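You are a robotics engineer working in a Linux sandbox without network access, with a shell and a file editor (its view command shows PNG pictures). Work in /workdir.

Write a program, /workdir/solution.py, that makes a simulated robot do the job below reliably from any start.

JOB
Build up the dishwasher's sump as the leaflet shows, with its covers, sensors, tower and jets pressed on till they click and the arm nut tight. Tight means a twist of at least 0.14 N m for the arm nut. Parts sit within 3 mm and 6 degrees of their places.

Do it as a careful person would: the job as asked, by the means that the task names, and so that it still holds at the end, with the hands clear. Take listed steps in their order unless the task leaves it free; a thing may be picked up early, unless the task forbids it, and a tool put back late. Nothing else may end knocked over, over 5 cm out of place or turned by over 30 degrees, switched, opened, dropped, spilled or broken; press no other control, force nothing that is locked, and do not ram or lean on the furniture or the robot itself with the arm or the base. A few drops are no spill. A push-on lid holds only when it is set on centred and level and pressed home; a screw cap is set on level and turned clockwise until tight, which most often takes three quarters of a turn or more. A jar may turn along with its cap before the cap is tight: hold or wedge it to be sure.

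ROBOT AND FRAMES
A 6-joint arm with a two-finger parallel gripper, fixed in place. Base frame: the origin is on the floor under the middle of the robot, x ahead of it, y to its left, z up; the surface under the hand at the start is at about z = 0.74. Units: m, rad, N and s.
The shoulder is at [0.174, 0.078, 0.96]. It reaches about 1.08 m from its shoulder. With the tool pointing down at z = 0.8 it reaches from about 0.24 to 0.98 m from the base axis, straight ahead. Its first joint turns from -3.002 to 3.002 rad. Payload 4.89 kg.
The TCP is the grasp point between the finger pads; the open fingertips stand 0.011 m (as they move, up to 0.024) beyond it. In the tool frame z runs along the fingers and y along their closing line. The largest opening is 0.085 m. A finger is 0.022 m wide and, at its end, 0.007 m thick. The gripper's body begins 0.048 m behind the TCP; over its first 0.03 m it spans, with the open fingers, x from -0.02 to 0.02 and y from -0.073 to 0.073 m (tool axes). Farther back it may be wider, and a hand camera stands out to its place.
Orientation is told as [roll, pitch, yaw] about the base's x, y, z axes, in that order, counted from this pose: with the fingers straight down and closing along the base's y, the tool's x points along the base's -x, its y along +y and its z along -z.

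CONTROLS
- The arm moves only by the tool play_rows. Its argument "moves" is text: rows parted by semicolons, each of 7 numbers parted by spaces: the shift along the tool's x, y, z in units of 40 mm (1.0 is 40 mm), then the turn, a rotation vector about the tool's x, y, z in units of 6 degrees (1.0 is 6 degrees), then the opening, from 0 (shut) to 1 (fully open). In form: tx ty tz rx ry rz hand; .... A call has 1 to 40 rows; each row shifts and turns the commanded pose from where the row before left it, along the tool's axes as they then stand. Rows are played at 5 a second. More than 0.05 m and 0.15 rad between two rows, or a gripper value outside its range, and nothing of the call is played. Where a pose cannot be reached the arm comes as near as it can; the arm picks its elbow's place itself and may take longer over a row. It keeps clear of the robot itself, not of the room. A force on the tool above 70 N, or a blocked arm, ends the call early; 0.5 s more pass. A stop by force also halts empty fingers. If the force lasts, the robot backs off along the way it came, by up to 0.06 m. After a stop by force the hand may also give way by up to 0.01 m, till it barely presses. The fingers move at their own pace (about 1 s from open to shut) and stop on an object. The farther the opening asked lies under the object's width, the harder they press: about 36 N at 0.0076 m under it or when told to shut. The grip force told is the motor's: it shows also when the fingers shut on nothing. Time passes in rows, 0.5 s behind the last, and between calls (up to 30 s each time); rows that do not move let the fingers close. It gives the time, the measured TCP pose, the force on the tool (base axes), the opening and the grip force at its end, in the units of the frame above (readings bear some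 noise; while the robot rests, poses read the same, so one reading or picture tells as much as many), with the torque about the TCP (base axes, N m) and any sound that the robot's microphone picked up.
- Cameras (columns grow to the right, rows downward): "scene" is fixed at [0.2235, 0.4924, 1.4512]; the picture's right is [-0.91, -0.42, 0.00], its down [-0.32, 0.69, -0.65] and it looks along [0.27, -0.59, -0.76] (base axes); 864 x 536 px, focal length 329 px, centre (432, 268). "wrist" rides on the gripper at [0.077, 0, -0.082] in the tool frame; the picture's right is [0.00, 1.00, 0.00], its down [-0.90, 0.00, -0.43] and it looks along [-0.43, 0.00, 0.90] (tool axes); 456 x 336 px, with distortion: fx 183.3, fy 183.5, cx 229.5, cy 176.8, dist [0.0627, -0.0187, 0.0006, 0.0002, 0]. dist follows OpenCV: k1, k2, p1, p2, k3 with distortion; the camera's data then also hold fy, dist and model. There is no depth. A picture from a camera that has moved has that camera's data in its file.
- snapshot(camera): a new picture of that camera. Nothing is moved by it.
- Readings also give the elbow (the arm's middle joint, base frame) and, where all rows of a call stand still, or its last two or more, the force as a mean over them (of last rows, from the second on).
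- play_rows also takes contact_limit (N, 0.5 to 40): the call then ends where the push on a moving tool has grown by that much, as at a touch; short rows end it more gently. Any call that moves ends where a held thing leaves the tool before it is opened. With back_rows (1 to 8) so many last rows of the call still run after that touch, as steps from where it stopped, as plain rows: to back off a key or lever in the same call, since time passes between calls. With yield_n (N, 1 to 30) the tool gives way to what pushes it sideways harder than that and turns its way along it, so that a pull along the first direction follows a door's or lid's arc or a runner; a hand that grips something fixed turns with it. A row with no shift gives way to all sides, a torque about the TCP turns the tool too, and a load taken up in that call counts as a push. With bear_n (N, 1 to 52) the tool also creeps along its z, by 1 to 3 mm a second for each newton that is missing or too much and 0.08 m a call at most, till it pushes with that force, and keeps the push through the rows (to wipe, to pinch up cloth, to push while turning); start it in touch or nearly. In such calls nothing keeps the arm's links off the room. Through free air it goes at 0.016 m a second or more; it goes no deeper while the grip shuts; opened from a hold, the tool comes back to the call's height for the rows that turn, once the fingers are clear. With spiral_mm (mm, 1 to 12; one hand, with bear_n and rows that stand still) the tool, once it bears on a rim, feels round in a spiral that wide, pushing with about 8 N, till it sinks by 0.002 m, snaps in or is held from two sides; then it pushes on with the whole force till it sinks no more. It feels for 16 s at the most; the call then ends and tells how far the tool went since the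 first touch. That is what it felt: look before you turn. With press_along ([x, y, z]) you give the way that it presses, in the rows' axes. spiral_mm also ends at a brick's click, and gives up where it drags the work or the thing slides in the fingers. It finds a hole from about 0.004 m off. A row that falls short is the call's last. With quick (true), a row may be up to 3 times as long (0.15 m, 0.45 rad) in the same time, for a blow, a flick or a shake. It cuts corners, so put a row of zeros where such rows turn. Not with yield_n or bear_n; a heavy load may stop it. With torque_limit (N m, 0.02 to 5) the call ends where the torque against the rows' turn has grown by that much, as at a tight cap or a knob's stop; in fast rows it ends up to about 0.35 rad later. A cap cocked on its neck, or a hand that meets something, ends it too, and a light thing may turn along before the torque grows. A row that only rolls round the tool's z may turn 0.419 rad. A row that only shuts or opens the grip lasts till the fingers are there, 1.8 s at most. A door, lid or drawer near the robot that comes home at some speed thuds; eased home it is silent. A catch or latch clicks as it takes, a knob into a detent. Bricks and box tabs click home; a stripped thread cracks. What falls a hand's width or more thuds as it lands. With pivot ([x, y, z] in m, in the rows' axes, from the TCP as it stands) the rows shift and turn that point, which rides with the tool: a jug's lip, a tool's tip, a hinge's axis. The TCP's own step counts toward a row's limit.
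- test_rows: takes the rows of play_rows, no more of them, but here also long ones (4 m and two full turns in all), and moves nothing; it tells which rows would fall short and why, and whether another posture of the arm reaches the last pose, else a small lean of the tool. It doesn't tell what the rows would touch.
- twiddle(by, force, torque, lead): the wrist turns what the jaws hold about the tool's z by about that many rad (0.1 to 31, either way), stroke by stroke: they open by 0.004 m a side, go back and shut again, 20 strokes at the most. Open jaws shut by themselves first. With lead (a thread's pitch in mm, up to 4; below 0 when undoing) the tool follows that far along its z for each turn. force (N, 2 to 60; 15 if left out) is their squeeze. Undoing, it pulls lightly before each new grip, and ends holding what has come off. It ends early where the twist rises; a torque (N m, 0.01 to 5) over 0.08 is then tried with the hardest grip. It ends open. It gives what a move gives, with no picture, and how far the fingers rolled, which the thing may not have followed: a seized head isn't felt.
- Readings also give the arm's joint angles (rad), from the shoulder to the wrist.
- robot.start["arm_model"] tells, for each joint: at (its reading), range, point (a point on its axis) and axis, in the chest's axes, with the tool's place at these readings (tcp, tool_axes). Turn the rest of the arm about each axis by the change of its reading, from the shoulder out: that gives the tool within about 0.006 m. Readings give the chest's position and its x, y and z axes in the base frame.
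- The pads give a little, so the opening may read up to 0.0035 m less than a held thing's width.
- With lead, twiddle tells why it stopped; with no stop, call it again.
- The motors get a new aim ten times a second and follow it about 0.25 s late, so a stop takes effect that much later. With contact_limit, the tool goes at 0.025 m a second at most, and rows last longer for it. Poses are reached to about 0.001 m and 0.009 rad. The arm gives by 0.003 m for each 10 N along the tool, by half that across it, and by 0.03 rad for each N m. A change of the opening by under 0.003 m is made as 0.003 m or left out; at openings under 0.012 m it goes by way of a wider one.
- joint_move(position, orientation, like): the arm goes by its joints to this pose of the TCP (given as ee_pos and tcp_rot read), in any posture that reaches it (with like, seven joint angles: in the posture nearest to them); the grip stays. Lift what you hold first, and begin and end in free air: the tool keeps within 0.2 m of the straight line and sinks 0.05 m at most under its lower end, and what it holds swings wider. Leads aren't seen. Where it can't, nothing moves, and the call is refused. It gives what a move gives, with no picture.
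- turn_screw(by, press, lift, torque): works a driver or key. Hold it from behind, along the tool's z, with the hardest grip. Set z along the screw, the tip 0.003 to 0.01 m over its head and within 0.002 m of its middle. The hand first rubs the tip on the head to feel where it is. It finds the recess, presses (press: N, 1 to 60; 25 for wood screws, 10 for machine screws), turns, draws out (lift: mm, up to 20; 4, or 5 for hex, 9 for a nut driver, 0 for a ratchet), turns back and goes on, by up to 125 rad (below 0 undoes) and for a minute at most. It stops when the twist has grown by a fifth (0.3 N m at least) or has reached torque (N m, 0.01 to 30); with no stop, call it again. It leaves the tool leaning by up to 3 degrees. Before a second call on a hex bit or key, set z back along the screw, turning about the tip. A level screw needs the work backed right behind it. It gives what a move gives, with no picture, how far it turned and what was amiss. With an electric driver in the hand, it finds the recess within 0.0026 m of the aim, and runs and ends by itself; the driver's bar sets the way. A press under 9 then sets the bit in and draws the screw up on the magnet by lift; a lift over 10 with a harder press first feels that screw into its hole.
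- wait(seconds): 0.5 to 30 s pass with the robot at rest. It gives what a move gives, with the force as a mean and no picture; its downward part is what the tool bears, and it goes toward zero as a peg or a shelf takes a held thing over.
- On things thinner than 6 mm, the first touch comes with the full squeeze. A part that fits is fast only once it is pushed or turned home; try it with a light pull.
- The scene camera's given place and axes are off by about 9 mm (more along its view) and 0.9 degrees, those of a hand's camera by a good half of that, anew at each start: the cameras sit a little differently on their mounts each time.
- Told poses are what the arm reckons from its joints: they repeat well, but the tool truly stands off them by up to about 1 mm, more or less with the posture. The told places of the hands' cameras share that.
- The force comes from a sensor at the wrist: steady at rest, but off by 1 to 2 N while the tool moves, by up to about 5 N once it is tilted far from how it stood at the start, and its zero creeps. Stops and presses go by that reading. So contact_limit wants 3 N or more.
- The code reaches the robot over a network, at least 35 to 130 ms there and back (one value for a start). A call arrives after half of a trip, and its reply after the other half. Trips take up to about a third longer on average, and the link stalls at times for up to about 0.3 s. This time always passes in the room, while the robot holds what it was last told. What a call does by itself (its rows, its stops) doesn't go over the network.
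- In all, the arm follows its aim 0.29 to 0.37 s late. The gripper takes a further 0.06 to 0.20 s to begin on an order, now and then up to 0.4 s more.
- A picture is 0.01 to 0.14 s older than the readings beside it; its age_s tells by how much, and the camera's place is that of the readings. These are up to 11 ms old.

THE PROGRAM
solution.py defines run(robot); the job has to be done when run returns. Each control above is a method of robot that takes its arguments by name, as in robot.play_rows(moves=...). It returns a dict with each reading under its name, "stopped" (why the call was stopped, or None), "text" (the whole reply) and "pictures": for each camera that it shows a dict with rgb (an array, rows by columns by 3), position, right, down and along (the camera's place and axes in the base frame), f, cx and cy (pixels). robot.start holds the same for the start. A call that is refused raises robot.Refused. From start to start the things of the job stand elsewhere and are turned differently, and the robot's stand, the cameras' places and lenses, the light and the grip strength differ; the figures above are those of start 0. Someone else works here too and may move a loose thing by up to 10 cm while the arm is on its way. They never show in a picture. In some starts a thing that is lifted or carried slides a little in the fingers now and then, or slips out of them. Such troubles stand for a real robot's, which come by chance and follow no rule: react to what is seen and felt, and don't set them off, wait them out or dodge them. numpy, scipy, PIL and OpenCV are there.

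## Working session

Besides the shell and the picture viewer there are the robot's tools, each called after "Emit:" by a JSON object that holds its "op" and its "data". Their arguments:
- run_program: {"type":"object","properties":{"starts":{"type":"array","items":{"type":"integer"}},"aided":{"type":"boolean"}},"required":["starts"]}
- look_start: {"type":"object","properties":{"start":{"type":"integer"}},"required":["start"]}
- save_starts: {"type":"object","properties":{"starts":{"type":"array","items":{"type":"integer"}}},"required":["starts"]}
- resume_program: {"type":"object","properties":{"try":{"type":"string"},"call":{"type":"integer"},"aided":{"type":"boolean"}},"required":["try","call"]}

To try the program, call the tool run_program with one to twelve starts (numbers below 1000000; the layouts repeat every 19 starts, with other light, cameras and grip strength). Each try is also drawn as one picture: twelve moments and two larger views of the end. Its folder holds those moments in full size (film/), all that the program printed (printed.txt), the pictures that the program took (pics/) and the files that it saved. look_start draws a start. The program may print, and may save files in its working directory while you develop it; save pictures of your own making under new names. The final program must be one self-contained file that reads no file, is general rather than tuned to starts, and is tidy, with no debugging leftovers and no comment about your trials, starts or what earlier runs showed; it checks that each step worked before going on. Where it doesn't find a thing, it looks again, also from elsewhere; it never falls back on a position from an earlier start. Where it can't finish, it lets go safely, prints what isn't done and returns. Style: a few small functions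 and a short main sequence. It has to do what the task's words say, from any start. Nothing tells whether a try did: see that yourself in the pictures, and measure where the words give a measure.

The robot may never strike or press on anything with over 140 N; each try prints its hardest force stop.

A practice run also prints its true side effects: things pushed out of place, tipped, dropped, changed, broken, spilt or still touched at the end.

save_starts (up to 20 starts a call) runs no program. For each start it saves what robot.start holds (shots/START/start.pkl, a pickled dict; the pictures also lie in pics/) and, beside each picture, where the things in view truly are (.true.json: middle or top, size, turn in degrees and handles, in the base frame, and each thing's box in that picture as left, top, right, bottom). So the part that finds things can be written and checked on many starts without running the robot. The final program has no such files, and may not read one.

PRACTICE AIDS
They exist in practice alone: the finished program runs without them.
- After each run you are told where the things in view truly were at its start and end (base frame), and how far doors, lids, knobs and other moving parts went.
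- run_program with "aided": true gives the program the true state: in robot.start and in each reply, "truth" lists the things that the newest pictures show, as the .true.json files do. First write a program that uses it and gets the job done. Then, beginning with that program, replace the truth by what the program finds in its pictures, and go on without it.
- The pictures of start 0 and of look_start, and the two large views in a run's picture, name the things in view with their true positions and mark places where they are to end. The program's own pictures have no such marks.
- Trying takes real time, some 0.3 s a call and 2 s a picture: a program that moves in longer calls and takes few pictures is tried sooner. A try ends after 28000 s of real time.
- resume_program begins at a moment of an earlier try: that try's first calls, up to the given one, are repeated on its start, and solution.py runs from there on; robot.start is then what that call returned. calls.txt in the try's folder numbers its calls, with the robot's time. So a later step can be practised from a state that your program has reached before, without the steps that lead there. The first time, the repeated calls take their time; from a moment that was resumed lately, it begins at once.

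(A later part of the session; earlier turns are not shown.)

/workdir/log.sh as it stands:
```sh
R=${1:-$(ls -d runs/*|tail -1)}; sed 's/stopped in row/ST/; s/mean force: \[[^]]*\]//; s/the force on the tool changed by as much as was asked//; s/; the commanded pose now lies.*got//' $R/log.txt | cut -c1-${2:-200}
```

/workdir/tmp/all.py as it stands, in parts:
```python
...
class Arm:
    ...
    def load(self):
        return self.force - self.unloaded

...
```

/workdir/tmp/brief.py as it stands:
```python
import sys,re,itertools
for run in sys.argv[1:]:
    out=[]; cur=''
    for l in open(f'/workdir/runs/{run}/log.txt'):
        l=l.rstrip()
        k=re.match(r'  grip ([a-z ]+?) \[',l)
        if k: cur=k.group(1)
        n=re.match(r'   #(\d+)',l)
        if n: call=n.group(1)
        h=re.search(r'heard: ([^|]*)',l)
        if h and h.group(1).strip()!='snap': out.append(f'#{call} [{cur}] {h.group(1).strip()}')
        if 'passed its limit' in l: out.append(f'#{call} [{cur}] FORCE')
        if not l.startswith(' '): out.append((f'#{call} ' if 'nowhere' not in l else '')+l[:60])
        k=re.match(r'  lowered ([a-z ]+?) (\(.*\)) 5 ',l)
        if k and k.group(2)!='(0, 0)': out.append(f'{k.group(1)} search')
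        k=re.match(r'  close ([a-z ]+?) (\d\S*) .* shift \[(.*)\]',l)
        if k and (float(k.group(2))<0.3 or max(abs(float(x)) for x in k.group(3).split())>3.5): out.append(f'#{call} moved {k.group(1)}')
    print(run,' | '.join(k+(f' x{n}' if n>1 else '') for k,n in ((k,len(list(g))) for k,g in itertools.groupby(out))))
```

```bash
cd /workdir; cat src/2_vision.py src/2b_search.py src/dev.py; cat dv.py
```

```text
# ---------------------------------------------------------------- pictures

# Bounds on warmth and on magenta, as shares of the brightness, and on the brightness against the picture's.
COLOURS = {
    "red": ((0.2, 1), (0.17, 1), (0, 9)),
    "orange": ((0.185, 0.5), (-0.07, 0.14), (0, 9)),
    "yellow": ((0.15, 0.5), (-0.4, -0.09), (0, 9)),
    "green": ((-0.2, 0.14), (-1, -0.11), (0, 9)),
    "blue": ((-1, -0.17), (0.02, 1), (0, 9)),
    "pale blue": ((-0.19, -0.05), (-0.05, 0.05), (0.2, 9)),
    "white": ((-0.045, 0.06), (-0.06, 0.05), (0.55, 9)),
    "grey": ((-0.055, 0.06), (-0.06, 0.05), (0.4, 1.6)),
    "dark": ((-0.11, 0.06), (-0.06, 0.06), (-1, 0.78)),
    "black": ((-0.07, 0.09), (-0.06, 0.06), (-1, 0.55)),
}


def sample(image, pixels):
    flat = np.asarray(pixels, np.float32).reshape(-1, pixels.shape[-2], 2)
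    values = cv2.remap(image, flat, None, cv2.INTER_LINEAR)
    return values.reshape(pixels.shape[:-1] + image.shape[2:])


class View:
    """A wrist picture, enlarged twice, with its edges and the place that it was taken from."""

    def __init__(self, picture, tool, gap, mount, gain):
        self.lens = np.array([picture["f"], picture["fy"]]) * 2, np.array([picture["cx"], picture["cy"]]) * 2 + 0.5
        self.dist, self.tool = picture["dist"], tool
        self.axes = np.array([picture["right"], picture["down"], picture["along"]]).T
        self.mount(mount)
        self.rgb = cv2.GaussianBlur(cv2.resize(picture["rgb"].astype(np.float32), None, fx=2, fy=2,
                                               interpolation=cv2.INTER_CUBIC), (0, 0), 1.0)
        mixed = cv2.transform(self.rgb, np.array([[0.4, 0.4, 0.3], [0.8, -0.8, 0], [0.5, 0.5, -1.0]], np.float32))
        gx, gy = cv2.Sobel(mixed, -1, 1, 0, scale=0.25), cv2.Sobel(mixed, -1, 0, 1, scale=0.25)
        total = np.ones((1, 3), np.float32)
        xx, xy, yy = (cv2.transform(product, total) for product in (gx * gx, gx * gy, gy * gy))
        self.slope = cv2.merge([xx, xy, yy])
        power = cv2.magnitude(xx - yy, 2 * xy) + 1e-3
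        faint = (1.2 + 0.02 * cv2.blur(np.ascontiguousarray(mixed[..., 0]), (9, 9))) ** 2
        weight = power / ((power + faint) * cv2.dilate(power, np.ones((5, 5))))
        self.lines = cv2.merge([(xx - yy) * weight, 2 * xy * weight])
        self.soft_lines = cv2.GaussianBlur(self.lines, (0, 0), 1.5)
        self.free = np.zeros(self.rgb.shape[:2], np.uint8)
        self.free[5:-30, 5:-5] = 1
        for block in finger_blocks(gap):
            self.cover(carry(tool, block))
        self.balance(gain)

    def balance(self, gain):
        red, green, blue = cv2.split(self.rgb * gain.astype(np.float32))
        light = red + green + blue + 30
        usual = np.percentile(light[self.free > 0][::16], 70)
        self.tones = (red - blue) / light, (red + blue - 2 * green) / light, light / usual
        self.tints = {}

    def tint(self, colour):
        """How well each pixel has the colour, from 0 to 1."""
        if colour not in self.tints:
            inside = [np.minimum(tone - low, high - tone) / soft
                      for tone, (low, high), soft in zip(self.tones, COLOURS[colour], (0.03, 0.03, 0.25))]
            self.tints[colour] = np.clip(np.min(inside, 0) + 0.5, 0, 1).astype(np.float32)
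        return self.tints[colour]

    def mount(self, error):
        """Corrects the camera's place on the hand by a shift and a turn in the tool's axes."""
        self.eye = carry(self.tool, error[:3] + (77, 0, -81.5))
        self.turn = Rotation.from_rotvec(self.tool[:3, :3] @ error[3:], degrees=True).as_matrix() @ self.axes

    def project(self, points):
        local = (points - self.eye) @ self.turn
        flat = local[..., :2] / np.maximum(local[..., 2:], 1)
        k1, k2, p1, p2, _ = self.dist
        square = np.minimum((flat ** 2).sum(-1, keepdims=True), 3)
        bent = flat * (1 + (k1 + k2 * square) * square + 2 * (flat @ (p2, p1))[..., None]) + square * (p2, p1)
        return np.clip(bent * self.lens[0] + self.lens[1], -3e4, 3e4)

    def cover(self, points):
        hull = cv2.convexHull(self.project(points).astype(np.int32))
        cv2.fillConvexPoly(self.free, hull, 0)
        cv2.polylines(self.free, [hull], True, 0, 9)

    def shows(self, points):
        return sample(self.free, self.project(points)) > 0

    def edges(self, shape, place):
        """The shape's edge points in this picture, their pixels and the edges' normals there."""
        points, tangents = shape.edges(carry(np.linalg.inv(place), self.eye))
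        points = carry(place, points)
        pixels = self.project(points)
        along = self.project(points + 0.5 * tangents @ place[:3, :3].T) - pixels
        normals = along[:, ::-1] * (-1, 1) / (np.hypot(*along.T)[:, None] + 1e-9)
        seen = sample(self.free, pixels) > 0
        return points[seen], pixels[seen], normals[seen], len(seen)


def doubled(normals):
    return np.c_[normals[:, 0] ** 2 - normals[:, 1] ** 2, 2 * normals[:, 0] * normals[:, 1]]


def agreement(views, shape, place):
    """How well the shape's edges lie on those of the pictures (0 to 1), and the share of them in sight."""
    total, count, share = 0.0, 0, 0.0
    for view in views:
        points, pixels, normals, of = view.edges(shape, place)
        if len(points):
            total += (sample(view.lines, pixels) * doubled(normals)).sum()
            count, share = count + len(points), max(share, len(points) / of)
    return total / (count + 8), share


def scan(views, thing, place, span, step, axes=np.eye(3)[:2]):
    """The score and the place of the best shift of the thing along the axes, on a grid, by edges and colour."""
    ticks = np.arange(-(span // step), span // step + 1) * step
    shifts = np.stack(np.meshgrid(*[ticks] * len(axes)), -1).reshape(-1, len(axes))
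    total, count, inner = np.zeros(len(shifts)), 0, carry(place, thing.inner)

    def moved(points):
        pixels = view.project(points)
        return pixels + np.tensordot(shifts, np.array([view.project(points + axis) - pixels for axis in axes]), 1)

    for view in views:
        points, _, normals, _ = view.edges(thing.shape, place)
        if len(points):
            few = slice(None, None, 1 + len(points) // 200)
            total += sample(view.soft_lines, moved(points[few])).reshape(len(shifts), -1) @ doubled(normals[few]).ravel()
            count += len(points[few])
            if len(inner):
                total += 0.3 * len(points[few]) * sample(view.tint(thing.colour), moved(inner)).mean(1)
    return total.max() / (count + 8), nudged(place, np.append(shifts[total.argmax()] @ axes, np.zeros(3)))


def edge_offsets(view, pixels, normals, span):
    """For each pixel, the way along its normal to the nearest clear edge, and how much that edge counts."""
    ticks = np.arange(-span - 0.5, span + 0.6, 0.5)
    across = np.c_[normals[:, 0] ** 2, 2 * normals[:, 0] * normals[:, 1], normals[:, 1] ** 2]
    slope = (sample(view.slope, pixels[:, None] + ticks[:, None] * normals[:, None]) * across[:, None]).sum(-1)
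    slope = np.sqrt(np.maximum(slope, 0))
    slope = slope[:, :-2] + 2 * slope[:, 1:-1] + slope[:, 2:]
    before, here, after = slope[:, :-2], slope[:, 1:-1], slope[:, 2:]
    peaks = (here >= before) * (here > after) * np.sqrt(here) * np.exp(-0.5 * (ticks[2:-2] / span) ** 2)
    at = np.arange(len(pixels)), peaks.argmax(1)
    offsets = ticks[2:-2][at[1]] + 0.25 * (after[at] - before[at]) / np.maximum(2 * here[at] - before[at] - after[at], 1e-6)
    offsets = np.clip(offsets, -span, span)
    clear = (sample(view.lines, pixels + offsets[:, None] * normals) * doubled(normals)).sum(1)
    return offsets, np.maximum(clear, 0) ** 2 * (peaks[at] > 0)


def nudged(place, change):
    """The place after a shift (mm) and a turn about its own origin (degrees), both in the table's axes."""
    moved = place.copy()
    moved[:3, :3] = Rotation.from_rotvec(change[3:], degrees=True).as_matrix() @ place[:3, :3]
    moved[:3, 3] += change[:3]
    return moved


def change_between(start, end):
    """The shift and the turn that lead from one frame to the other, in the first one's axes."""
    move = np.linalg.inv(start) @ end
    return np.append(move[:3, 3], Rotation.from_matrix(move[:3, :3]).as_rotvec(degrees=True))


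SLIDE, SLIDE_AND_TURN = np.eye(6)[[0, 1]], np.eye(6)[[0, 1, 5]]


def refine(views, shape, place, ways, mount=None):
    """Fits the shape's edges by moving it in the given ways; with a mount, that is fitted too, in place."""
    for span in (5, 4, 3, 3):
        rates, offsets, weights = [], [], []
        for view in views:
            points, pixels, normals, _ = view.edges(shape, place)
            if len(points) < 4:
                continue
            moved = [view.project(points + way[:3] + np.cross(np.radians(way[3:]), points - place[:3, 3])) for way in ways]
            if mount is not None:
                for way in np.eye(6):
                    view.mount(mount + way)
                    moved.append(view.project(points))
                view.mount(mount)
            rates.append(((np.array(moved) - pixels) * normals).sum(-1).T)
            offset, weight = edge_offsets(view, pixels, normals, span)
            offsets.append(offset)
            weights.append(weight)
        if not rates:
            break
        rates, offsets, weights = np.vstack(rates), np.concatenate(offsets), np.concatenate(weights)
        change = np.zeros(rates.shape[1])
        for _ in range(4):
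            weighted = rates.T * weights / (1 + ((offsets - rates @ change) / (0.3 * span)) ** 2)
            change = np.linalg.solve(weighted @ rates + 0.3 * np.eye(len(change)), weighted @ offsets)
        place = nudged(place, change[:len(ways)] @ ways)
        if mount is not None:
            mount += change[len(ways):]
            for view in views:
                view.mount(mount)
    return place


def turned(place, yaw):
    return nudged(place, np.array([0, 0, 0, 0, 0, yaw], float))


def calibrate(views, thing, guess):
    """The camera's error on its mount and the shape's place, from pictures taken with the hand turned apart."""
    shape = thing.shape
    points, targets = shape.corners[::10], []
    for view in views:
        tries = [scan([view], thing, nudged(guess, np.array([0, 0, z, 0, 0, yaw])), 27, 1.5)
                 for yaw in (-3, -1, 1, 3) for z in (-8, -4, 0, 4, 8)]
        seen = max(tries, key=lambda found: found[0])[1]
        targets.append(view.project(carry(refine([view], shape, refine([view], shape, seen, np.eye(6)), np.eye(6)), points)))

    def misfit(unknown):
        for view in views:
            view.mount(unknown[3:])
        moved = carry(nudged(guess, unknown[:3] @ SLIDE_AND_TURN), points)
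        return np.append([view.project(moved) - target for view, target in zip(views, targets)], unknown[6:] * 3)

    unknown = least_squares(misfit, np.zeros(9), loss="soft_l1").x
    misfit(unknown)
    mount = unknown[3:]
    return refine(views, shape, nudged(guess, unknown[:3] @ SLIDE_AND_TURN), SLIDE_AND_TURN, mount), mount



# ---------------------------------------------------------------- finding things

def tilt(place):
    return np.degrees(np.arccos(np.clip(place[2, 2], -1, 1)))


def middle(thing, place=None):
    return carry(thing.place if place is None else place, thing.shape.middle)


def top_of(thing):
    return carry(thing.place, thing.shape.corners)[:, 2].max()


def distance(things, points):
    """Distance of each point from the nearest of the things and the table."""
    nearest = points[..., 2]
    for thing in things:
        nearest = np.minimum(nearest, thing.shape.distance(carry(np.linalg.inv(thing.place), points)))
    return nearest


def floor(things, point):
    """The height of the surface that a thing at this point stands on; thin walls don't count."""
    heights = np.arange(0, 130, 0.5)
    columns = np.array([level(np.tile(point[:2] + shift, (len(heights), 1)), 0) + np.outer(heights, (0, 0, 1))
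                        for shift in ((3, 3), (-3, -3), (3, -3), (-3, 3))])
    return ((distance(things, columns) < 0.01) * heights).max(1).min()


def overlaps(thing, place, others):
    """Whether the thing at this place would share its room with one of the others."""
    core = carry(place, thing.shape.middle + 0.5 * (thing.shape.corners[::3] - thing.shape.middle))
    return any((prism_distance(other.shape.prisms, carry(np.linalg.inv(other.place), core)).min(-1) < 0).mean() > 0.2
               for other in others)


def colour_match(views, thing, place):
    """How much more the thing's outline is filled with its colour than what lies round it."""
    inside, outside = [np.zeros(3)], [np.zeros(1)]
    for view in views:
        blocks = [view.project(carry(place, np.vstack([level(rim, bottom), level(rim, top)])))
                  for rim, bottom, top in thing.shape.walls if bottom >= thing.bare]
        pixels = np.vstack(blocks)
        low, high = np.maximum(pixels.min(0) - 8, 0).astype(int), np.maximum(pixels.max(0) + 8, 0).astype(int)
        window = np.s_[low[1]:high[1], low[0]:high[0]]
        free, tint = view.free[window], view.tint(thing.colour)[window]
        if free.any():
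            mask = np.zeros_like(free)
            for block in blocks:
                cv2.fillConvexPoly(mask, cv2.convexHull((block - low).round().astype(np.int32)), 1)
            inside.append(tint[mask * free > 0])
            outside.append(tint[(cv2.dilate(mask, np.ones((13, 13))) - cv2.dilate(mask, np.ones((5, 5)))) * free > 0])
    return np.concatenate(inside).mean() - 0.7 * np.concatenate(outside).mean()


def match(views, thing, place):
    """How well the thing at this place explains the pictures; edges and colour both have to fit."""
    edges, share = agreement(views, thing.shape, place)
    return np.sqrt(max(edges, 0) * max(colour_match(views, thing, place), 0)) * min(1, 2 * share)


def colour_plan(views, colour, grid):
    """How much the points of the grid have the colour in the pictures that show them."""
    pixels = [view.project(grid) for view in views]
    seen = np.array([sample(view.free, at) for view, at in zip(views, pixels)])
    return ((seen * [sample(view.tint(colour), at) for view, at in zip(views, pixels)]).sum(0) + 0.01) / (seen.sum(0) + 0.03)


def proposals(views, thing, box, others, count):
    """The places in the box (low corner, high corner) where most of the thing's colour is, clear of the others."""
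    shape = thing.shape
    step = float(np.clip(shape.radius / 12, 2, 5))
    grid = np.stack(np.meshgrid(*[np.arange(low, high, step) for low, high in zip(*box)], [3]), -1)[:, :, 0]
    plans = [colour_plan(views, thing.colour, grid + (0, 0, z)) for z in (shape.middle[2], shape.height)[:1 + (shape.radius < 30)]]
    for plan, other in product(plans, others):
        rim = cv2.convexHull(((carry(other.place, other.shape.corners)[:, :2] - box[0]) / step).astype(np.int32))
        cv2.fillConvexPoly(plan, rim, 0)
    span = np.arange(-int(shape.radius / step + 5), int(shape.radius / step + 6)) * step
    patch = np.stack(np.meshgrid(span, span, [0]), -1)[:, :, 0]
    tries, scores = list(product(np.arange(0, 180, 4) if shape.radius > 60 else [0], plans)), []
    for yaw, plan in tries:
        off = plan_distance(shape.prisms, carry(frame(yaw=-yaw), patch)[..., None, :2]).min(-1)
        inner, ring = off < 0, (off > step) & (off < 4 * step)
        scores.append(cv2.filter2D(plan, -1, inner / inner.sum() - 0.9 * ring / ring.sum()))
    best, which, found = np.max(scores, 0), np.argmax(scores, 0), []
    least = max(0.08, 0.3 * best.max())
    while len(found) < count and best.max() > least:
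        at = np.unravel_index(best.argmax(), best.shape)
        found.append(frame(*grid[at][:2], 0, tries[which[at]][0]))
        best[np.hypot(*(grid - grid[at])[..., :2].transpose(2, 0, 1)) < np.clip(1.5 * shape.radius, 15, 100)] = 0
    return found


def set_down(thing, point, ground, yaw, pitch=0.0, height=0.0):
    """The thing's place with its middle over the point."""
    place = frame(0, 0, floor(ground, point) + height, yaw, pitch)
    place[:2, 3] = point[:2] - middle(thing, place)[:2]
    return place


def snug(views, thing, places, ground, span):
    """The best fit of the thing near any of the places, at rest on the ground, and its score."""
    step = 1.0 if span < 15 else 2.0
    tries = sorted((scan(views, thing, place, span, step) for place in places), key=lambda found: -found[0])
    fits = []
    for _, place in tries[:2]:
        start = min(places, key=lambda start: np.abs(start - place)[:3, :3].sum())
        sink = floor(ground, middle(thing, place)) - floor(ground, middle(thing, start))
        if sink:
            place = scan(views, thing, nudged(place, np.eye(6)[2] * sink), 6, 1)[1]
        place = refine(views, thing.shape, place, SLIDE_AND_TURN if thing.period or tilt(place) > 1 else SLIDE)
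        fits.append((match(views, thing, place), place))
    return max(fits, key=lambda fit: fit[0])


def in_sight(views, thing, place):
    return [view for view in views if view.shows(carry(place, thing.shape.corners)).mean() > 0.3]


def best_fit(views, thing, guess, ground, span, enough=CLEAR_MATCH):
    """The thing's score and place near the guess: upright if that fits well, else in the best of its rests."""
    point, wide = guess[:3, 3], thing.shape.radius > 60
    sight = in_sight(views, thing, guess)
    yaws = heading(guess) + (np.add.outer((0, 180), (-3, 0, 3)).ravel() if wide else np.arange(0, max(thing.period, 1), 15))
    start = set_down(thing, point, ground, 0)
    fits = [snug(sight, thing, [turned(frame(z=lift) @ start, yaw) for yaw in yaws], ground, span)
            for lift in {0, thing.propped}]
    if thing.seat and max(score for score, _ in fits) < enough:
        for pitch, height in thing.shape.rests():
            start = set_down(thing, point, ground, 0, pitch, height)
            turns = yaws if pitch == 180 else range(0, 360, 15)
            score, place = snug(sight, thing, [frame(*point, yaw) @ frame(*-point) @ start for yaw in turns], ground, span)
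            fits.append((score - (0.1 if pitch == 180 else 0.04), place))
    return max(fits, key=lambda fit: fit[0])


def search(views, thing, box, ground, others):
    """Scores and places, the best first, of what looks like the thing in the box."""
    span = 22 if thing.shape.radius > 28 else 12

    def promise(guess):
        place = set_down(thing, guess[:3, 3], ground, heading(guess))
        return scan(in_sight(views, thing, place), thing, place, span, 2)[0]

    guesses = sorted(proposals(views, thing, box, others, 4 if thing.shape.radius > 60 else 16), key=promise)[-4:]
    fits = [best_fit(views, thing, guess, ground, span) for guess in guesses]
    return sorted((fit for fit in fits if not overlaps(thing, fit[1], others)), key=lambda fit: -fit[0])


_run = run
np.set_printoptions(suppress=True, legacy='1.25')
_cells, _init = [], Cell.__init__


def _new(self, robot):
    _init(self, robot); _cells.append(self)


Cell.__init__ = _new


def _state():
    c = _cells[-1]
    return dict(mount=c.mount.copy(), gain=c.gain.copy(), sump=c.sump.place, trays=[t.place for t in c.trays], fixtures=[t.place for t in c.fixtures],
                leaflet=c.leaflet and (c.leaflet.place, c.leaflet.shape.prisms), parts={p.name: (p.place, p.fitted) for p in c.parts},
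                held=c.held and (c.held.name, c.held.grip.hold.copy(), c.held.grip.width))


class _Spy:
    def __init__(s, robot):
        import time
        s.states = {}
        s.robot, s.start, s.Refused, s.rec, s.t0, s.clock = robot, robot.start, robot.Refused, [('start', {}, robot.start)], time.time(), 0

    def __getattr__(s, name):
        def call(**kw):
            import time, pickle
            r = getattr(s.robot, name)(**kw)
            s.rec.append((name, kw, r))
            if name == 'snapshot' and _cells: s.states[len(s.rec) - 1] = _state()
            s.clock = r.get('clock', s.clock)
            skip = ('clock', 'ee_pos', 'tcp_rot', 'force:', 'wrist_torque', 'finger_gap', 'gripper_force', 'joint', 'elbow', 'chest', 'mean force')
            extra = ' | '.join(l[:110] for l in r['text'].split('\n') if not l.startswith(skip))
            opts = {k: v for k, v in kw.items() if k != 'moves'}
            if 'ee_pos' in r:
                print('   #%d t%.0f w%.0f %s n%d %s p(%.1f %.1f %.1f) y%.0f l%.0f F%s T%.3f g%.1f/%.0f %s' % (len(s.rec) - 1, s.clock, time.time() - s.t0, name[:4], kw.get('moves', '').count(';') + 1, opts or '',
                      r['ee_pos'][0] * 1e3, r['ee_pos'][1] * 1e3, r['ee_pos'][2] * 1e3 - 740, np.degrees(r['tcp_rot'][2]), np.degrees(r['tcp_rot'][1]), r['force'], r['wrist_torque'][2], r['finger_gap'] * 1e3, r['gripper_force'], extra))
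            else:
                print('   #%d %s' % (len(s.rec) - 1, name))
            return r
        return call


def run(robot):
    import sys, pickle, traceback, time
    out = sys.stdout
    sys.stdout = open('log.txt', 'w', buffering=1)
    spy = _Spy(robot)
    try:
        _run(spy)
    except Exception:
        traceback.print_exc(file=sys.stdout)
    finally:
        pickle.dump(spy.rec, open('rec.pkl', 'wb')); pickle.dump(spy.states, open('states.pkl', 'wb'))
        sys.stdout.close(); sys.stdout = out
        lines = [l for l in open('log.txt') if not l.startswith('  ')]
        print('sim %.0f wall %.0f' % (spy.clock, time.time() - spy.t0), ''.join(lines[-6:])[-500:])
import pickle,glob,time,sys
for f in ('0_head','1_shapes','1b_parts','2_vision','2b_search','3_arm','4_plan','5_cell','6_steps'): exec(open(f'/workdir/src/{f}.py').read())
np.set_printoptions(suppress=True,precision=2,linewidth=170)
def grid(ims,n):
    ims=list(ims)
    while len(ims)%n: ims.append(np.zeros_like(ims[0]))
    return np.vstack([np.hstack(ims[i:i+n]) for i in range(0,len(ims),n)])
def snaps(run):
    rec=pickle.load(open(f'/workdir/runs/{run}/rec.pkl','rb')); out=[]
    class R: start=rec[0][2]
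    a=Arm(R)
    for i,(n,k,r) in enumerate(rec):
        if 'ee_pos' in r: a.read(r)
        if n=='snapshot': out.append((r['pictures'][k['camera']],a.tool,a.gap,r.get('truth'),i))
    return out
def mkview(s,mount=np.zeros(6),gain=np.ones(3)):
    v=View(s[0],s[1],s[2],mount,gain); v.truth=s[3]; v.call=s[4]; return v
def tplace(t):
    c=np.array(t['centre'])*1000-TABLE
    return frame(c[0],c[1],t['foot_top_z'][0]*1000-740,t['yaw'])
def crop(v,shape,place,size=400,label='',dots=True,pad=1.25,gain=1.15):
    c=v.project(carry(place,shape.corners)); m=(c.max(0)+c.min(0))/2; h=(c.max(0)-c.min(0)).max()/2*pad+6; k=size/2/h
    A=np.array([[k,0,size/2-k*m[0]],[0,k,size/2-k*m[1]]])
    im=cv2.warpAffine(v.rgb[:,:,::-1].copy(),A,(size,size),flags=cv2.INTER_CUBIC); im=(np.clip(im/255*gain,0,1)**0.75*255).astype(np.uint8)
    if dots:
        for p in v.edges(shape,place)[1]: cv2.circle(im,tuple(np.round(A@[*p,1]).astype(int)),1,(0,255,0) ,-1)
    cv2.putText(im,label,(3,14),0,0.5,(0,255,255)); return im
CAL=pickle.load(open('/workdir/tmp/cal.pkl','rb'))
def old_views(run,names=None):
    c=np.load('/workdir/tmp/c0.npy'); m=np.r_[c[:3]*1000+(0,0,0.2),np.degrees(c[3:6])]; out=[]
    for i,p in enumerate(pickle.load(open(f'/workdir/runs/{run}/shots.pkl','rb'))):
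        if p['cam']!='wrist' or (names and not names(i,p['name'])): continue
        T=np.eye(4); T[:3,:3]=p['R']; T[:3,3]=p['p']*1000-TABLE
        v=View(p,T,85,m,np.ones(3)); v.truth=p['truth']; v.name=p['name']; out.append(v)
    return out
def tr(v,n): return [t for t in v.truth if t['name']==n]
import copy
def cut(v,shape,place,pad=30):
    c=v.project(carry(place,shape.corners)); a=np.maximum(c.min(0)-pad,0).astype(int); b=np.minimum(c.max(0)+pad,(912,672)).astype(int); w=copy.copy(v)
    for k in ('rgb','slope','lines','soft_lines','free'): setattr(w,k,getattr(v,k)[a[1]:b[1],a[0]:b[0]].copy())
    w.lens=v.lens[0],v.lens[1]-a; return w
PARTS={p.name:p for p in parts()}; PARTS['short spray arm']=PARTS['spray arm']; PARTS['end jet']=PARTS['first end jet']; PARTS['dishwasher sump']=sump()
STARTS=(2,3,4,5,8,10,11,12,13,14,16,18)
def plate_gain(w,sp):
    pts=carry(sp,np.array([(x,y,20.) for x in range(-90,70,8) for y in (-48,48,-55,55,80)]))
    c=np.median(sample(w.rgb,w.project(pts))[w.shows(pts)],0); return c.mean()/c
import io,contextlib
def offline(s,ident=True):
    S=snaps(f'011_start{s}'); sp,m=CAL[s]; gain=plate_gain(mkview(S[4],m),sp)
    rec=pickle.load(open(f'/workdir/runs/011_start{s}/rec.pkl','rb'))
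    class R: start=rec[0][2]
    cell=Cell(R); V=[mkview(S[k],m,gain) for k in range(8)]; cell.mount,cell.gain=m,gain
    T={t['name']:t for sn in S[:8][::-1] for t in sn[3]}; o=tplace(T['diverter disc'])[:2,3]-(818,-145)
    cell.trays=[replace(tray(),place=frame(*(o+c))) for c in ((710,-120),(710,480))]; cell.sump.place=sp; cell.fixtures=[replace(holders(),place=cell.trays[0].place)]
    cell.leaflet=Thing("leaflet", Shape([(0, 310, 0, 50, 0, 50, 300)]), place=frame(o[0]+710 + 172, o[1]+180, 0, 0, 15))
    if ident:
      with contextlib.redirect_stdout(io.StringIO()):
        identify_all(cell,V[1:])
    return cell,V,S,T
import re
def runlog(run):
    """mount, sump place, gain, snapshots by call, list of (tag, name, last snapshot call)"""
    txt=open(f'/workdir/runs/{run}/log.txt').read()
    g=re.findall(r'calibrated \[([^]]*)\] \[([^]]*)\] (\S+)',txt)[-1]
    m=np.array(g[0].split(),float); sp=frame(*map(float,g[1].split()),0,float(g[2]))
    S={s[4]:s for s in snaps(run)}; ev=[]; last=None; cal=None
    for l in txt.split('\n'):
        k=re.match(r'   #(\d+) snapshot',l)
        if k: last=int(k.group(1))
        if 'calibrated' in l: cal=last
        k=re.match(r'  (close|hold|seated|identify) ([a-z ]+?) [\d\[]',l)
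        if k: ev.append((k.group(1),k.group(2),last))
    gain=plate_gain(mkview(S[cal],m),sp)
    return m,sp,gain,S,ev
```

```bash
cd /workdir; sed -i 's/close (\[a-z \]+?) (\\S+)/close ([a-z ]+?) (\\d\\S*)/' tmp/brief.py; python tmp/brief.py $(cd runs; ls -d 014*)
```

```text
014_start0 #213 coarse filter: it slipped out of the fingers | #221 moved coarse filter | #223 moved coarse filter | #225 moved coarse filter | #227 moved coarse filter | #229 moved coarse filter | #231 moved coarse filter | #231 coarse filter: it does not stay where it was seen | #239 coarse filter: the fingers met something on the way down | #245 moved coarse filter | #253 coarse filter: the fingers met something on the way down | #261 coarse filter: the fingers met something on the way down | #271 coarse filter: the fingers met something on the way down | #275 moved coarse filter | #277 moved coarse filter | #283 coarse filter: the fingers met something on the way down | #291 coarse filter: the fingers met something on the way down | #291 Stopped: the coarse filter could not be fitted. Not fitted: 
014_start1 #98 moved valve cap | #100 moved valve cap | #176 diverter disc: it does not sit right | #182 diverter disc: the hand has no room to take it | #327 [first end jet] pop | #338 first end jet: it does not sit right | #342 moved first end jet | #344 moved first end jet | #346 moved first end jet | #348 moved first end jet | #350 moved first end jet | #356 moved first end jet | first end jet: it is nowhere to be seen x7 | #536 Stopped: the first end jet could not be fitted. Not fitted: 
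014_start10 #128 heat probe: it does not sit right | #132 moved heat probe | flat screen search | #240 flat screen: it does not sit right | #244 moved flat screen | flat screen: it is nowhere to be seen x7 | #424 Stopped: the flat screen could not be fitted. Not fitted: fl
014_start11 #243 arm bearing: it slipped out of the fingers | #318 [first end jet] pop | #318 first end jet: the fingers met something on the way down | #343 first end jet: it does not sit right | #347 moved first end jet | #349 moved first end jet | first end jet: it is nowhere to be seen x6 | #503 Stopped: the first end jet could not be fitted. Not fitted: 
014_start12 #263 [arm nut] pop | #348 [arm nut] pop | #357 [arm nut] pop | #365 [arm nut] pop | #373 [arm nut] pop | #380 [arm nut] pop | #388 [arm nut] pop | #389 Stopped: the nut does not come tight. Not fitted: arm nut, f
014_start2 diverter gear search x2 | #251 [arm nut] pop | #399 Stopped: the nut does not come tight. Not fitted: arm nut, f
014_start4 #35 moved drain rotor | #146 [heat probe] FORCE | #281 [arm nut] pop | #391 Stopped: the nut does not come tight. Not fitted: arm nut, f
014_start5 #257 [arm nut] pop | #404 [arm nut] pop | #414 [arm nut] pop | #476 Stopped: the nut does not come tight. Not fitted: arm nut, f
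014_start6 #309 [first end jet] pop | #319 first end jet: it does not sit right | #323 moved first end jet | #325 moved first end jet | #331 moved first end jet | first end jet: it is nowhere to be seen x7 | #511 Stopped: the first end jet could not be fitted. Not fitted: 
014_start7 #59 moved float stop | #61 moved float stop | #209 moved flat screen | #225 flat screen: the hand has no room to take it | #231 flat screen: the hand has no room to take it | #245 flat screen: the hand has no room to take it | #251 moved flat screen | #265 flat screen: the hand has no room to take it | #285 moved flat screen | #301 flat screen: the hand has no room to take it | #307 flat screen: the hand has no room to take it | #313 moved flat screen | #321 flat screen: the hand has no room to take it | #327 moved flat screen | #343 moved flat screen | #367 flat screen: it does not stay where it was seen | #367 Stopped: the flat screen could not be fitted. Not fitted: fl
014_start8 #24 moved flood float | #111 moved heat probe | #115 moved heat probe | #212 flat screen: it does not sit right | #216 moved flat screen | flat screen: it is nowhere to be seen x7 | #396 Stopped: the flat screen could not be fitted. Not fitted: fl
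014_start9 #36 moved drain rotor | #228 arm bearing: the fingers did not get hold of it | #271 [arm nut] pop | #413 Something popped, but nothing clicked when it was pressed. | #436 first end jet: it does not sit right | #440 moved first end jet | #442 moved first end jet | first end jet: it is nowhere to be seen x7 | #622 Stopped: the first end jet could not be fitted. Not fitted: 
```

```bash
cd /workdir; ./log.sh runs/014_start12 190 | awk '/grip spray arm/{f=1} f' | head -75
```

```text
  grip spray arm [ 705.1  716.2   27.7 -165.    20. ] 57 True [662. 322. 118. -72.  20.] [-3.3  0.  24. ]
   #233 t422 w1923 play n10 {'contact_limit': 6} p(705.2 716.2 28.1) y-165 l20 F[-0.1, -0.1, 0.1] T0.010 g57.3/0 
   #234 t424 w1933 play n1  p(705.1 716.1 29.1) y-165 l20 F[-0.6, -0.6, 2.8] T0.000 g42.9/42 
   #235 t433 w1981 play n40  p(661.7 322.1 158.4) y-72 l20 F[-1.6, 0.1, -0.3] T-0.090 g42.9/41 
   #236 snapshot
  hold spray arm 0.4 0.38 [ 0.6 -0.  -1. ] 1.6 0.2
  sump 0.53 [-0.1  0.1] 0.09
   #237 t434 w1989 play n2  p(661.4 322.4 151.7) y-72 l20 F[-0.7, -0.6, 0.2] T-0.030 g42.9/42 
   #238 t437 w2005 play n9 {'contact_limit': 5} p(662.0 322.6 120.1) y-72 l20 F[-0.9, -0.7, -0.5] T-0.040 g42.9/42 
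  lowered spray arm (0, 0) 5 1.0
   #239 t439 w2016 play n1  p(662.0 322.6 120.0) y-72 l20 F[-0.7, -0.6, 0.6] T-0.020 g50.9/0 
   #240 t440 w2021 play n4  p(661.5 322.3 154.4) y-72 l20 F[-0.5, -0.5, 0.5] T-0.060 g50.9/0 
   #241 snapshot
  seated spray arm 0.61 [-0.2 -0.2  0.1] False
   #242 t445 w2035 play n20  p(584.3 618.5 55.6) y-15 l-0 F[0.2, -0.9, 0.8] T0.010 g44.8/0 
   #243 snapshot
  close arm nut 0.64 [584.  618.5   4. ] -0.0 0 shift [0.4 0.6 0. ]
  grip arm nut [584.  618.5  30.3 -15.    0. ] 43 True [660. 327. 147. 168.   0.] [ 0.   0.  26.3]
   #244 t446 w2040 play n1  p(584.3 618.5 55.7) y-15 l-0 F[-0.1, -1.0, 0.7] T0.010 g44.8/0 
   #245 t449 w2046 play n8 {'contact_limit': 6} p(584.5 618.6 31.1) y-15 l-0 F[0.2, -0.8, 0.6] T0.000 g41.9/0 
   #246 t450 w2051 play n1  p(584.5 618.6 31.2) y-15 l-0 F[0.1, -0.8, 0.6] T0.000 g30.1/42 
   #247 t457 w2080 play n30  p(659.9 326.9 159.9) y168 l0 F[0.7, 0.1, -0.5] T-0.020 g30.1/42 
   #248 snapshot
  hold arm nut 0.61 0.67 [-1.4  0.   1.5] 1.6 -0.0
  sump 0.44 [-0.2 -0.3] -0.08
   #249 t458 w2087 play n2  p(659.9 327.3 152.6) y168 l0 F[0.2, -0.6, -0.2] T-0.010 g30.1/42 
   #250 t460 w2098 play n3 {'contact_limit': 5} p(659.4 327.3 147.4) y168 l-0 F[0.0, -0.6, 0.6] T-0.020 g30.1/42 ST 3: ; the commanded pose now lies on the ro
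  lowered arm nut (0, 0) 5 -0.3
   #251 t464 w2152 play n13 {'bear_n': 4, 'torque_limit': 0.15} p(659.5 326.7 146.1) y-131 l0 F[-0.5, -2.9, 5.2] T0.030 g30.1/42 
   #252 t466 w2166 play n1  p(659.5 326.7 146.0) y-131 l0 F[-0.3, -0.7, 0.3] T0.000 g39.7/0 
   #253 t470 w2175 play n13  p(659.8 327.5 144.0) y168 l-0 F[-0.4, -0.4, -0.1] T-0.010 g39.7/0 
   #254 t471 w2187 play n1  p(659.9 327.2 144.2) y168 l-0 F[-0.2, -0.4, 0.1] T-0.010 g30.1/42 
   #255 t474 w2230 play n13 {'torque_limit': 0.15} p(660.0 326.8 142.8) y-131 l0 F[0.6, -1.7, -0.1] T0.010 g29.6/42 
   #256 t476 w2240 play n1  p(660.0 326.8 142.8) y-131 l0 F[-0.3, -0.4, -0.5] T-0.010 g39.7/0 
   #257 t479 w2250 play n13  p(660.0 327.3 142.8) y168 l-0 F[-0.3, -0.5, 0.4] T0.010 g39.7/0 
   #258 t480 w2261 play n1  p(660.0 327.2 142.9) y168 l-0 F[-0.5, -1.1, 0.5] T0.010 g29.6/42 
   #259 t484 w2304 play n13 {'torque_limit': 0.15} p(659.8 327.0 141.4) y-131 l0 F[0.8, -3.3, -0.3] T0.010 g29.6/42 
   #260 t485 w2315 play n1  p(659.6 327.2 141.5) y-131 l0 F[0.3, -0.8, 0.6] T-0.020 g39.7/0 
   #261 t489 w2325 play n13  p(659.8 327.2 141.6) y168 l-0 F[0.1, -0.3, 0.2] T-0.030 g39.7/0 
   #262 t490 w2339 play n1  p(659.9 327.3 141.7) y168 l-0 F[0.5, 0.4, 0.2] T-0.020 g29.6/42 
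   #263 t494 w2403 play n13 {'torque_limit': 0.15} p(659.9 327.1 140.8) y-131 l0 F[0.3, -0.6, 0.0] T-0.020 g29.6/41 heard: pop
   #264 t496 w2421 play n3  p(660.0 327.2 140.7) y-131 l0 F[-2.4, -1.3, 10.8] T-0.040 g29.6/42 
   #265 t497 w2441 play n3  p(659.9 327.1 140.7) y-131 l0 F[-1.4, -1.2, 20.8] T-0.060 g29.6/42 
   #266 t498 w2460 play n3  p(659.9 327.1 140.6) y-131 l1 F[-3.9, -2.1, 30.7] T-0.070 g29.6/42 
   #267 t500 w2479 play n3  p(660.0 327.3 135.4) y-131 l1 F[-1.9, -1.6, 30.7] T-0.040 g29.6/41 
   #268 t501 w2502 play n3  p(660.2 327.4 134.2) y-131 l1 F[-3.4, -2.7, 38.1] T-0.020 g29.6/42 
   #269 t503 w2528 play n3  p(660.2 327.4 134.2) y-131 l1 F[-1.6, -1.9, 44.2] T-0.030 g29.6/42 
   #270 t504 w2557 play n3  p(659.7 327.1 134.2) y-131 l1 F[4.0, 2.8, 9.1] T-0.020 g29.6/42 
   #271 t506 w2579 play n1  p(659.8 327.2 134.2) y-131 l1 F[0.1, -0.6, 0.5] T0.020 g40.0/0 heard: snap
   #272 t509 w2631 play n13  p(658.4 326.6 131.6) y168 l0 F[1.2, 0.5, 4.0] T-0.010 g40.3/1 
   #273 t511 w2671 play n1  p(658.5 327.2 134.1) y168 l0 F[0.6, 3.2, 10.2] T0.010 g29.6/39 
   #274 t512 w2703 play n13 {'torque_limit': 0.15} p(659.0 328.0 133.7) y130 l0 F[1.2, 0.4, 0.6] T-0.150 g29.6/40 ST 3: the torque grew by the amount asked; the commanded pose is now the mea
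   #275 t514 w2731 play n2  p(659.1 328.2 133.7) y124 l0 F[0.9, -0.4, 0.4] T0.060 g29.6/40 
   #276 t515 w2763 play n3  p(659.1 328.2 133.7) y124 l0 F[-1.6, -1.4, 10.5] T-0.050 g29.6/39 
   #277 t516 w2793 play n3  p(659.1 328.2 133.7) y124 l0 F[-4.4, -2.0, 21.1] T-0.050 g29.6/39 
   #278 t518 w2816 play n3  p(659.1 328.2 133.6) y124 l0 F[-4.0, -1.9, 30.7] T-0.060 g29.6/39 
   #279 t519 w2840 play n3  p(659.0 328.2 133.6) y124 l0 F[-3.3, -1.7, 40.6] T-0.060 g29.6/39 
   #280 t520 w2860 play n3  p(659.0 328.2 133.6) y124 l1 F[-4.3, -1.5, 44.7] T-0.060 g29.6/39 
   #281 t522 w2880 play n3  p(659.0 328.1 133.7) y124 l0 F[3.4, 0.8, 9.7] T-0.040 g29.6/39 
   #282 t524 w2905 play n1  p(659.1 328.1 133.7) y124 l0 F[0.4, -0.9, 0.0] T-0.030 g40.3/0 
   #283 t525 w2921 play n2  p(658.2 326.8 131.9) y171 l0 F[1.8, -2.9, 5.2] T-0.040 g40.3/1 
   #284 t526 w2947 play n1  p(658.5 327.3 133.9) y170 l0 F[1.7, 0.3, 11.0] T-0.020 g29.6/42 
   #285 t528 w2973 play n13 {'torque_limit': 0.15} p(658.8 328.0 133.8) y123 l0 F[1.3, 0.6, 0.3] T-0.110 g29.6/42 ST 3: the torque grew by the amount asked; the commanded pose is now the mea
   #286 t529 w2990 play n2  p(658.9 328.1 133.8) y117 l0 F[0.7, 0.2, 0.0] T0.050 g29.6/42 
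   #287 t530 w3010 play n3  p(659.0 328.1 133.8) y117 l0 F[-2.1, -0.9, 10.3] T0.000 g29.6/42 
   #288 t532 w3029 play n3  p(659.0 328.1 133.7) y117 l0 F[-4.8, -2.0, 21.0] T0.000 g29.6/42 
   #289 t533 w3045 play n3  p(658.9 328.1 133.7) y117 l0 F[-4.1, -1.3, 30.8] T0.010 g29.6/42 
   #290 t534 w3062 play n3  p(658.9 328.1 133.7) y117 l0 F[-3.1, -1.4, 40.9] T-0.010 g29.6/42 
   #291 t536 w3082 play n3  p(658.9 328.1 133.7) y117 l0 F[-3.8, -1.8, 44.8] T-0.040 g29.6/42 
   #292 t537 w3101 play n3  p(658.8 328.0 133.7) y117 l0 F[4.1, 1.1, 9.2] T-0.030 g29.6/42 
   #293 t539 w3121 play n1  p(658.9 328.0 133.8) y117 l0 F[0.5, -0.4, 0.2] T-0.020 g39.7/0 
   #294 t540 w3132 play n2  p(657.9 327.3 132.1) y163 l1 F[1.6, -2.7, 5.6] T-0.050 g40.0/1 
   #295 t542 w3155 play n1  p(657.9 327.5 133.8) y163 l1 F[0.5, -0.2, 10.0] T-0.010 g29.6/38 
   #296 t543 w3185 play n13 {'torque_limit': 0.15} p(658.9 328.7 133.8) y118 l0 F[0.8, 0.1, 0.7] T-0.180 g29.6/39 ST 3: the torque grew by the amount asked; the commanded pose is now the mea
   #297 t545 w3208 play n2  p(659.1 328.8 133.8) y112 l1 F[1.2, 0.2, 1.0] T0.080 g29.6/38 
```

```bash
cd /workdir; ./log.sh runs/014_start2 190 | awk '/grip arm nut/{f=1} f' | head -40
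```

```text
  grip arm nut [580.3 452.6  30.3  15.    0. ] 43 True [657. 187. 147. 159.   0.] [ 0.  -0.  26.3]
   #241 t413 w1841 play n1  p(579.8 452.1 53.7) y15 l-0 F[0.4, 0.5, 0.0] T0.020 g44.9/0 
   #242 t415 w1847 play n7 {'contact_limit': 6} p(580.2 452.3 30.0) y15 l-0 F[0.2, 0.4, 0.5] T0.020 g44.9/0 
   #243 t417 w1855 play n1  p(580.2 452.3 30.0) y15 l-0 F[0.3, 0.7, 0.6] T0.020 g29.2/39 
   #244 t422 w1881 play n24  p(657.4 186.7 158.3) y159 l0 F[0.4, 0.7, -0.1] T0.000 g29.2/39 
   #245 snapshot
  hold arm nut 0.19 0.72 [-3.2  0.   1.3] 3.4 0.0
  sump 0.5 [ 0.  -0.7] -0.03
   #246 t423 w1888 play n2  p(657.3 186.6 151.9) y159 l0 F[0.5, 0.8, 0.6] T0.020 g29.2/39 
   #247 t425 w1904 play n3 {'contact_limit': 5} p(656.7 187.3 143.5) y159 l0 F[0.5, 1.0, 0.3] T0.000 g29.2/38 ST 3: ; the commanded pose now lies on the ro
  lowered arm nut (0, 0) 5 -3.0
   #248 t429 w1958 play n13 {'bear_n': 4, 'torque_limit': 0.15} p(656.5 187.5 142.1) y-139 l0 F[-1.3, 3.7, 3.2] T0.030 g29.2/39 
   #249 t430 w1968 play n1  p(656.6 186.0 141.3) y-139 l0 F[0.4, 0.4, 0.4] T0.010 g40.5/0 
   #250 t434 w1978 play n13  p(656.7 186.0 140.9) y159 l0 F[0.2, 0.6, 0.0] T0.010 g40.5/0 
   #251 t435 w1994 play n1  p(656.9 186.5 141.1) y159 l0 F[-0.4, 0.3, -0.1] T0.010 g29.2/39 heard: pop
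   #252 t438 w2056 play n13 {'torque_limit': 0.15} p(657.0 186.9 139.9) y-139 l0 F[1.2, 1.4, 2.5] T0.040 g29.2/39 
   #253 t440 w2074 play n3  p(657.0 187.1 139.8) y-139 l0 F[-0.8, 1.8, 12.0] T0.010 g29.2/38 
   #254 t441 w2093 play n3  p(657.0 187.1 139.8) y-139 l0 F[-1.9, 2.3, 22.9] T0.010 g29.2/39 
   #255 t442 w2112 play n3  p(657.1 187.3 138.8) y-139 l1 F[-4.7, 1.3, 32.5] T0.000 g29.2/39 
   #256 t443 w2131 play n3  p(657.4 187.3 134.5) y-139 l1 F[-1.2, 1.5, 33.9] T-0.010 g29.2/39 
   #257 t445 w2155 play n3  p(657.4 187.3 134.0) y-139 l1 F[-3.4, 1.2, 43.9] T-0.010 g29.2/39 
   #258 t446 w2183 play n3  p(656.4 187.5 134.0) y-139 l1 F[4.9, 0.6, 6.4] T0.020 g29.2/39 
   #259 t448 w2203 play n1  p(656.4 187.5 134.0) y-139 l1 F[0.8, 0.3, 0.3] T0.010 g40.1/0 heard: snap
   #260 t451 w2256 play n13  p(655.1 187.2 132.1) y160 l-0 F[-0.5, 0.2, 5.7] T-0.010 g40.5/2 
   #261 t452 w2288 play n1  p(654.8 187.2 134.0) y160 l0 F[-0.9, 0.0, 7.9] T0.040 g29.6/39 
   #262 t454 w2330 play n13 {'torque_limit': 0.15} p(655.7 187.8 133.8) y93 l0 F[1.4, 1.0, 1.2] T-0.160 g29.6/38 ST 4: the torque grew by the amount asked; the commanded pose is now the meas
   #263 t455 w2357 play n2  p(655.8 187.8 133.8) y88 l0 F[0.8, 0.6, 0.2] T0.120 g29.6/39 
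   #264 t456 w2387 play n2  p(655.9 187.8 133.8) y82 l0 F[0.4, 0.5, 0.2] T0.130 g29.6/38 
   #265 t457 w2415 play n2  p(656.0 187.8 133.8) y76 l0 F[0.5, -0.3, -0.1] T0.100 g29.6/38 
   #266 t458 w2441 play n2  p(656.1 187.8 133.8) y70 l0 F[0.8, 0.2, 0.1] T0.100 g29.6/38 
   #267 t460 w2468 play n2  p(656.2 187.7 133.8) y64 l-0 F[0.7, 0.0, -0.3] T0.100 g29.6/38 
   #268 t461 w2495 play n2  p(656.4 187.5 133.9) y58 l-0 F[0.1, 0.3, 0.1] T0.100 g29.6/38 
   #269 t462 w2521 play n2  p(656.4 187.4 133.9) y52 l-0 F[0.5, 0.1, 0.2] T0.110 g29.6/38 
   #270 t463 w2545 play n2  p(656.5 187.4 133.9) y46 l-0 F[2.7, -2.0, -0.2] T0.100 g29.6/38 
   #271 t464 w2568 play n2  p(656.5 187.4 133.9) y40 l-0 F[2.7, -1.9, -0.1] T0.090 g29.6/38 
   #272 t465 w2594 play n3  p(656.6 187.3 133.9) y40 l-0 F[-2.1, -0.5, 11.6] T0.040 g29.6/38 
   #273 t466 w2622 play n3  p(656.6 187.3 133.9) y40 l-0 F[-2.2, 2.2, 22.4] T0.020 g29.6/39 
   #274 t468 w2649 play n3  p(656.5 187.3 133.9) y40 l-0 F[-2.9, -0.8, 32.6] T0.030 g29.6/38 
   #275 t469 w2678 play n3  p(656.6 187.3 133.8) y40 l-1 F[-5.5, -0.9, 43.6] T0.030 g29.6/38 
   #276 t470 w2708 play n3  p(656.5 187.3 133.9) y40 l-0 F[5.2, 2.0, 7.7] T0.030 g29.6/38 
```

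```bash
cd /workdir; cat > tmp/tr.py <<'E'
import pickle,sys,numpy as np
run,a,b=sys.argv[1],int(sys.argv[2]),int(sys.argv[3]); names=sys.argv[4:]
rec=pickle.load(open(f'/workdir/runs/{run}/rec.pkl','rb'))
last=None
for i in range(a,min(b+1,len(rec))):
    n,k,r=rec[i]
    T=r.get('truth') or []
    s=' '.join(f"{t['name'][:9]}({t['centre'][0]*1e3:.1f} {t['centre'][1]*1e3:.1f} {t['foot_top_z'][0]*1e3-740:.1f}-{t['foot_top_z'][1]*1e3-740:.1f} y{t['yaw']:.0f})" for t in T if any(x in t['name'] for x in names))
    if s!=last: print(i,n[:4],s)
    last=s
E
python tmp/tr.py 014_start12 246 275 nut tower "spray arm"; python - <<'E'
import pickle
rec=pickle.load(open('/workdir/runs/014_start12/rec.pkl','rb'))
print(rec[263][2]['text']); print(rec[263][2].keys()); print(rec[248][2]['truth'][:3])
E
```

```text
246 play short spr(660.0 328.0 94.0-116.0 y93)
263 play short spr(660.0 327.0 94.0-116.0 y17)
268 play short spr(660.0 327.0 93.0-116.0 y17)
270 play short spr(660.0 327.0 94.0-116.0 y17)
272 play short spr(658.0 327.0 94.0-116.0 y-57)
273 play short spr(659.0 328.0 94.0-116.0 y-57)
274 play short spr(660.0 328.0 94.0-116.0 y-95)
275 play short spr(660.0 328.0 93.0-116.0 y-101)
clock: 494.4
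ee_pos: [0.6599, 0.3271, 0.8808]
tcp_rot: [0.001, 0.002, -2.288]
force: [0.3, -0.6, 0.0]
wrist_torque: [-0.02, 0.0, -0.02]
finger_gap: 0.0296
gripper_force: 41.4
joint angles: [0.302, 0.571, 0.0, 1.522, 2.094, 1.573, 2.59]
elbow: [0.2769, 0.0751, 1.318]
joints allow a turn about the tool's z of: [0.349, -5.585]
chest position: [0.0, -0.0, 0.9598]
chest axes: [[1.0, 0.0, 0.0], [0.0, 1.0, 0.0], [0.0, 0.0, 1.0]]
heard: pop
dict_keys(['stopped', 'text', 'clock', 'ee_pos', 'tcp_rot', 'force', 'wrist_torque', 'finger_gap', 'gripper_force', 'joint angles', 'elbow', "joints allow a turn about the tool's z of", 'chest position', 'chest axes', 'heard', 'truth', 'pictures'])
[{'name': 'dishwasher sump', 'centre': [0.66, 0.327, 0.767], 'size': [0.27, 0.205, 0.055], 'yaw': -87.0, 'tilt': 0, 'foot_top_z': [0.74, 0.795]}, {'name': 'check valve', 'centre': [0.695, 0.229, 0.773], 'size': [0.018, 0.018, 0.027], 'yaw': -127.0, 'tilt': 0, 'foot_top_z': [0.76, 0.787]}, {'name': 'drain rotor', 'centre': [0.616, 0.236, 0.774], 'size': [0.027, 0.027, 0.028], 'yaw': 93.0, 'tilt': 0, 'foot_top_z': [0.76, 0.787]}]
```

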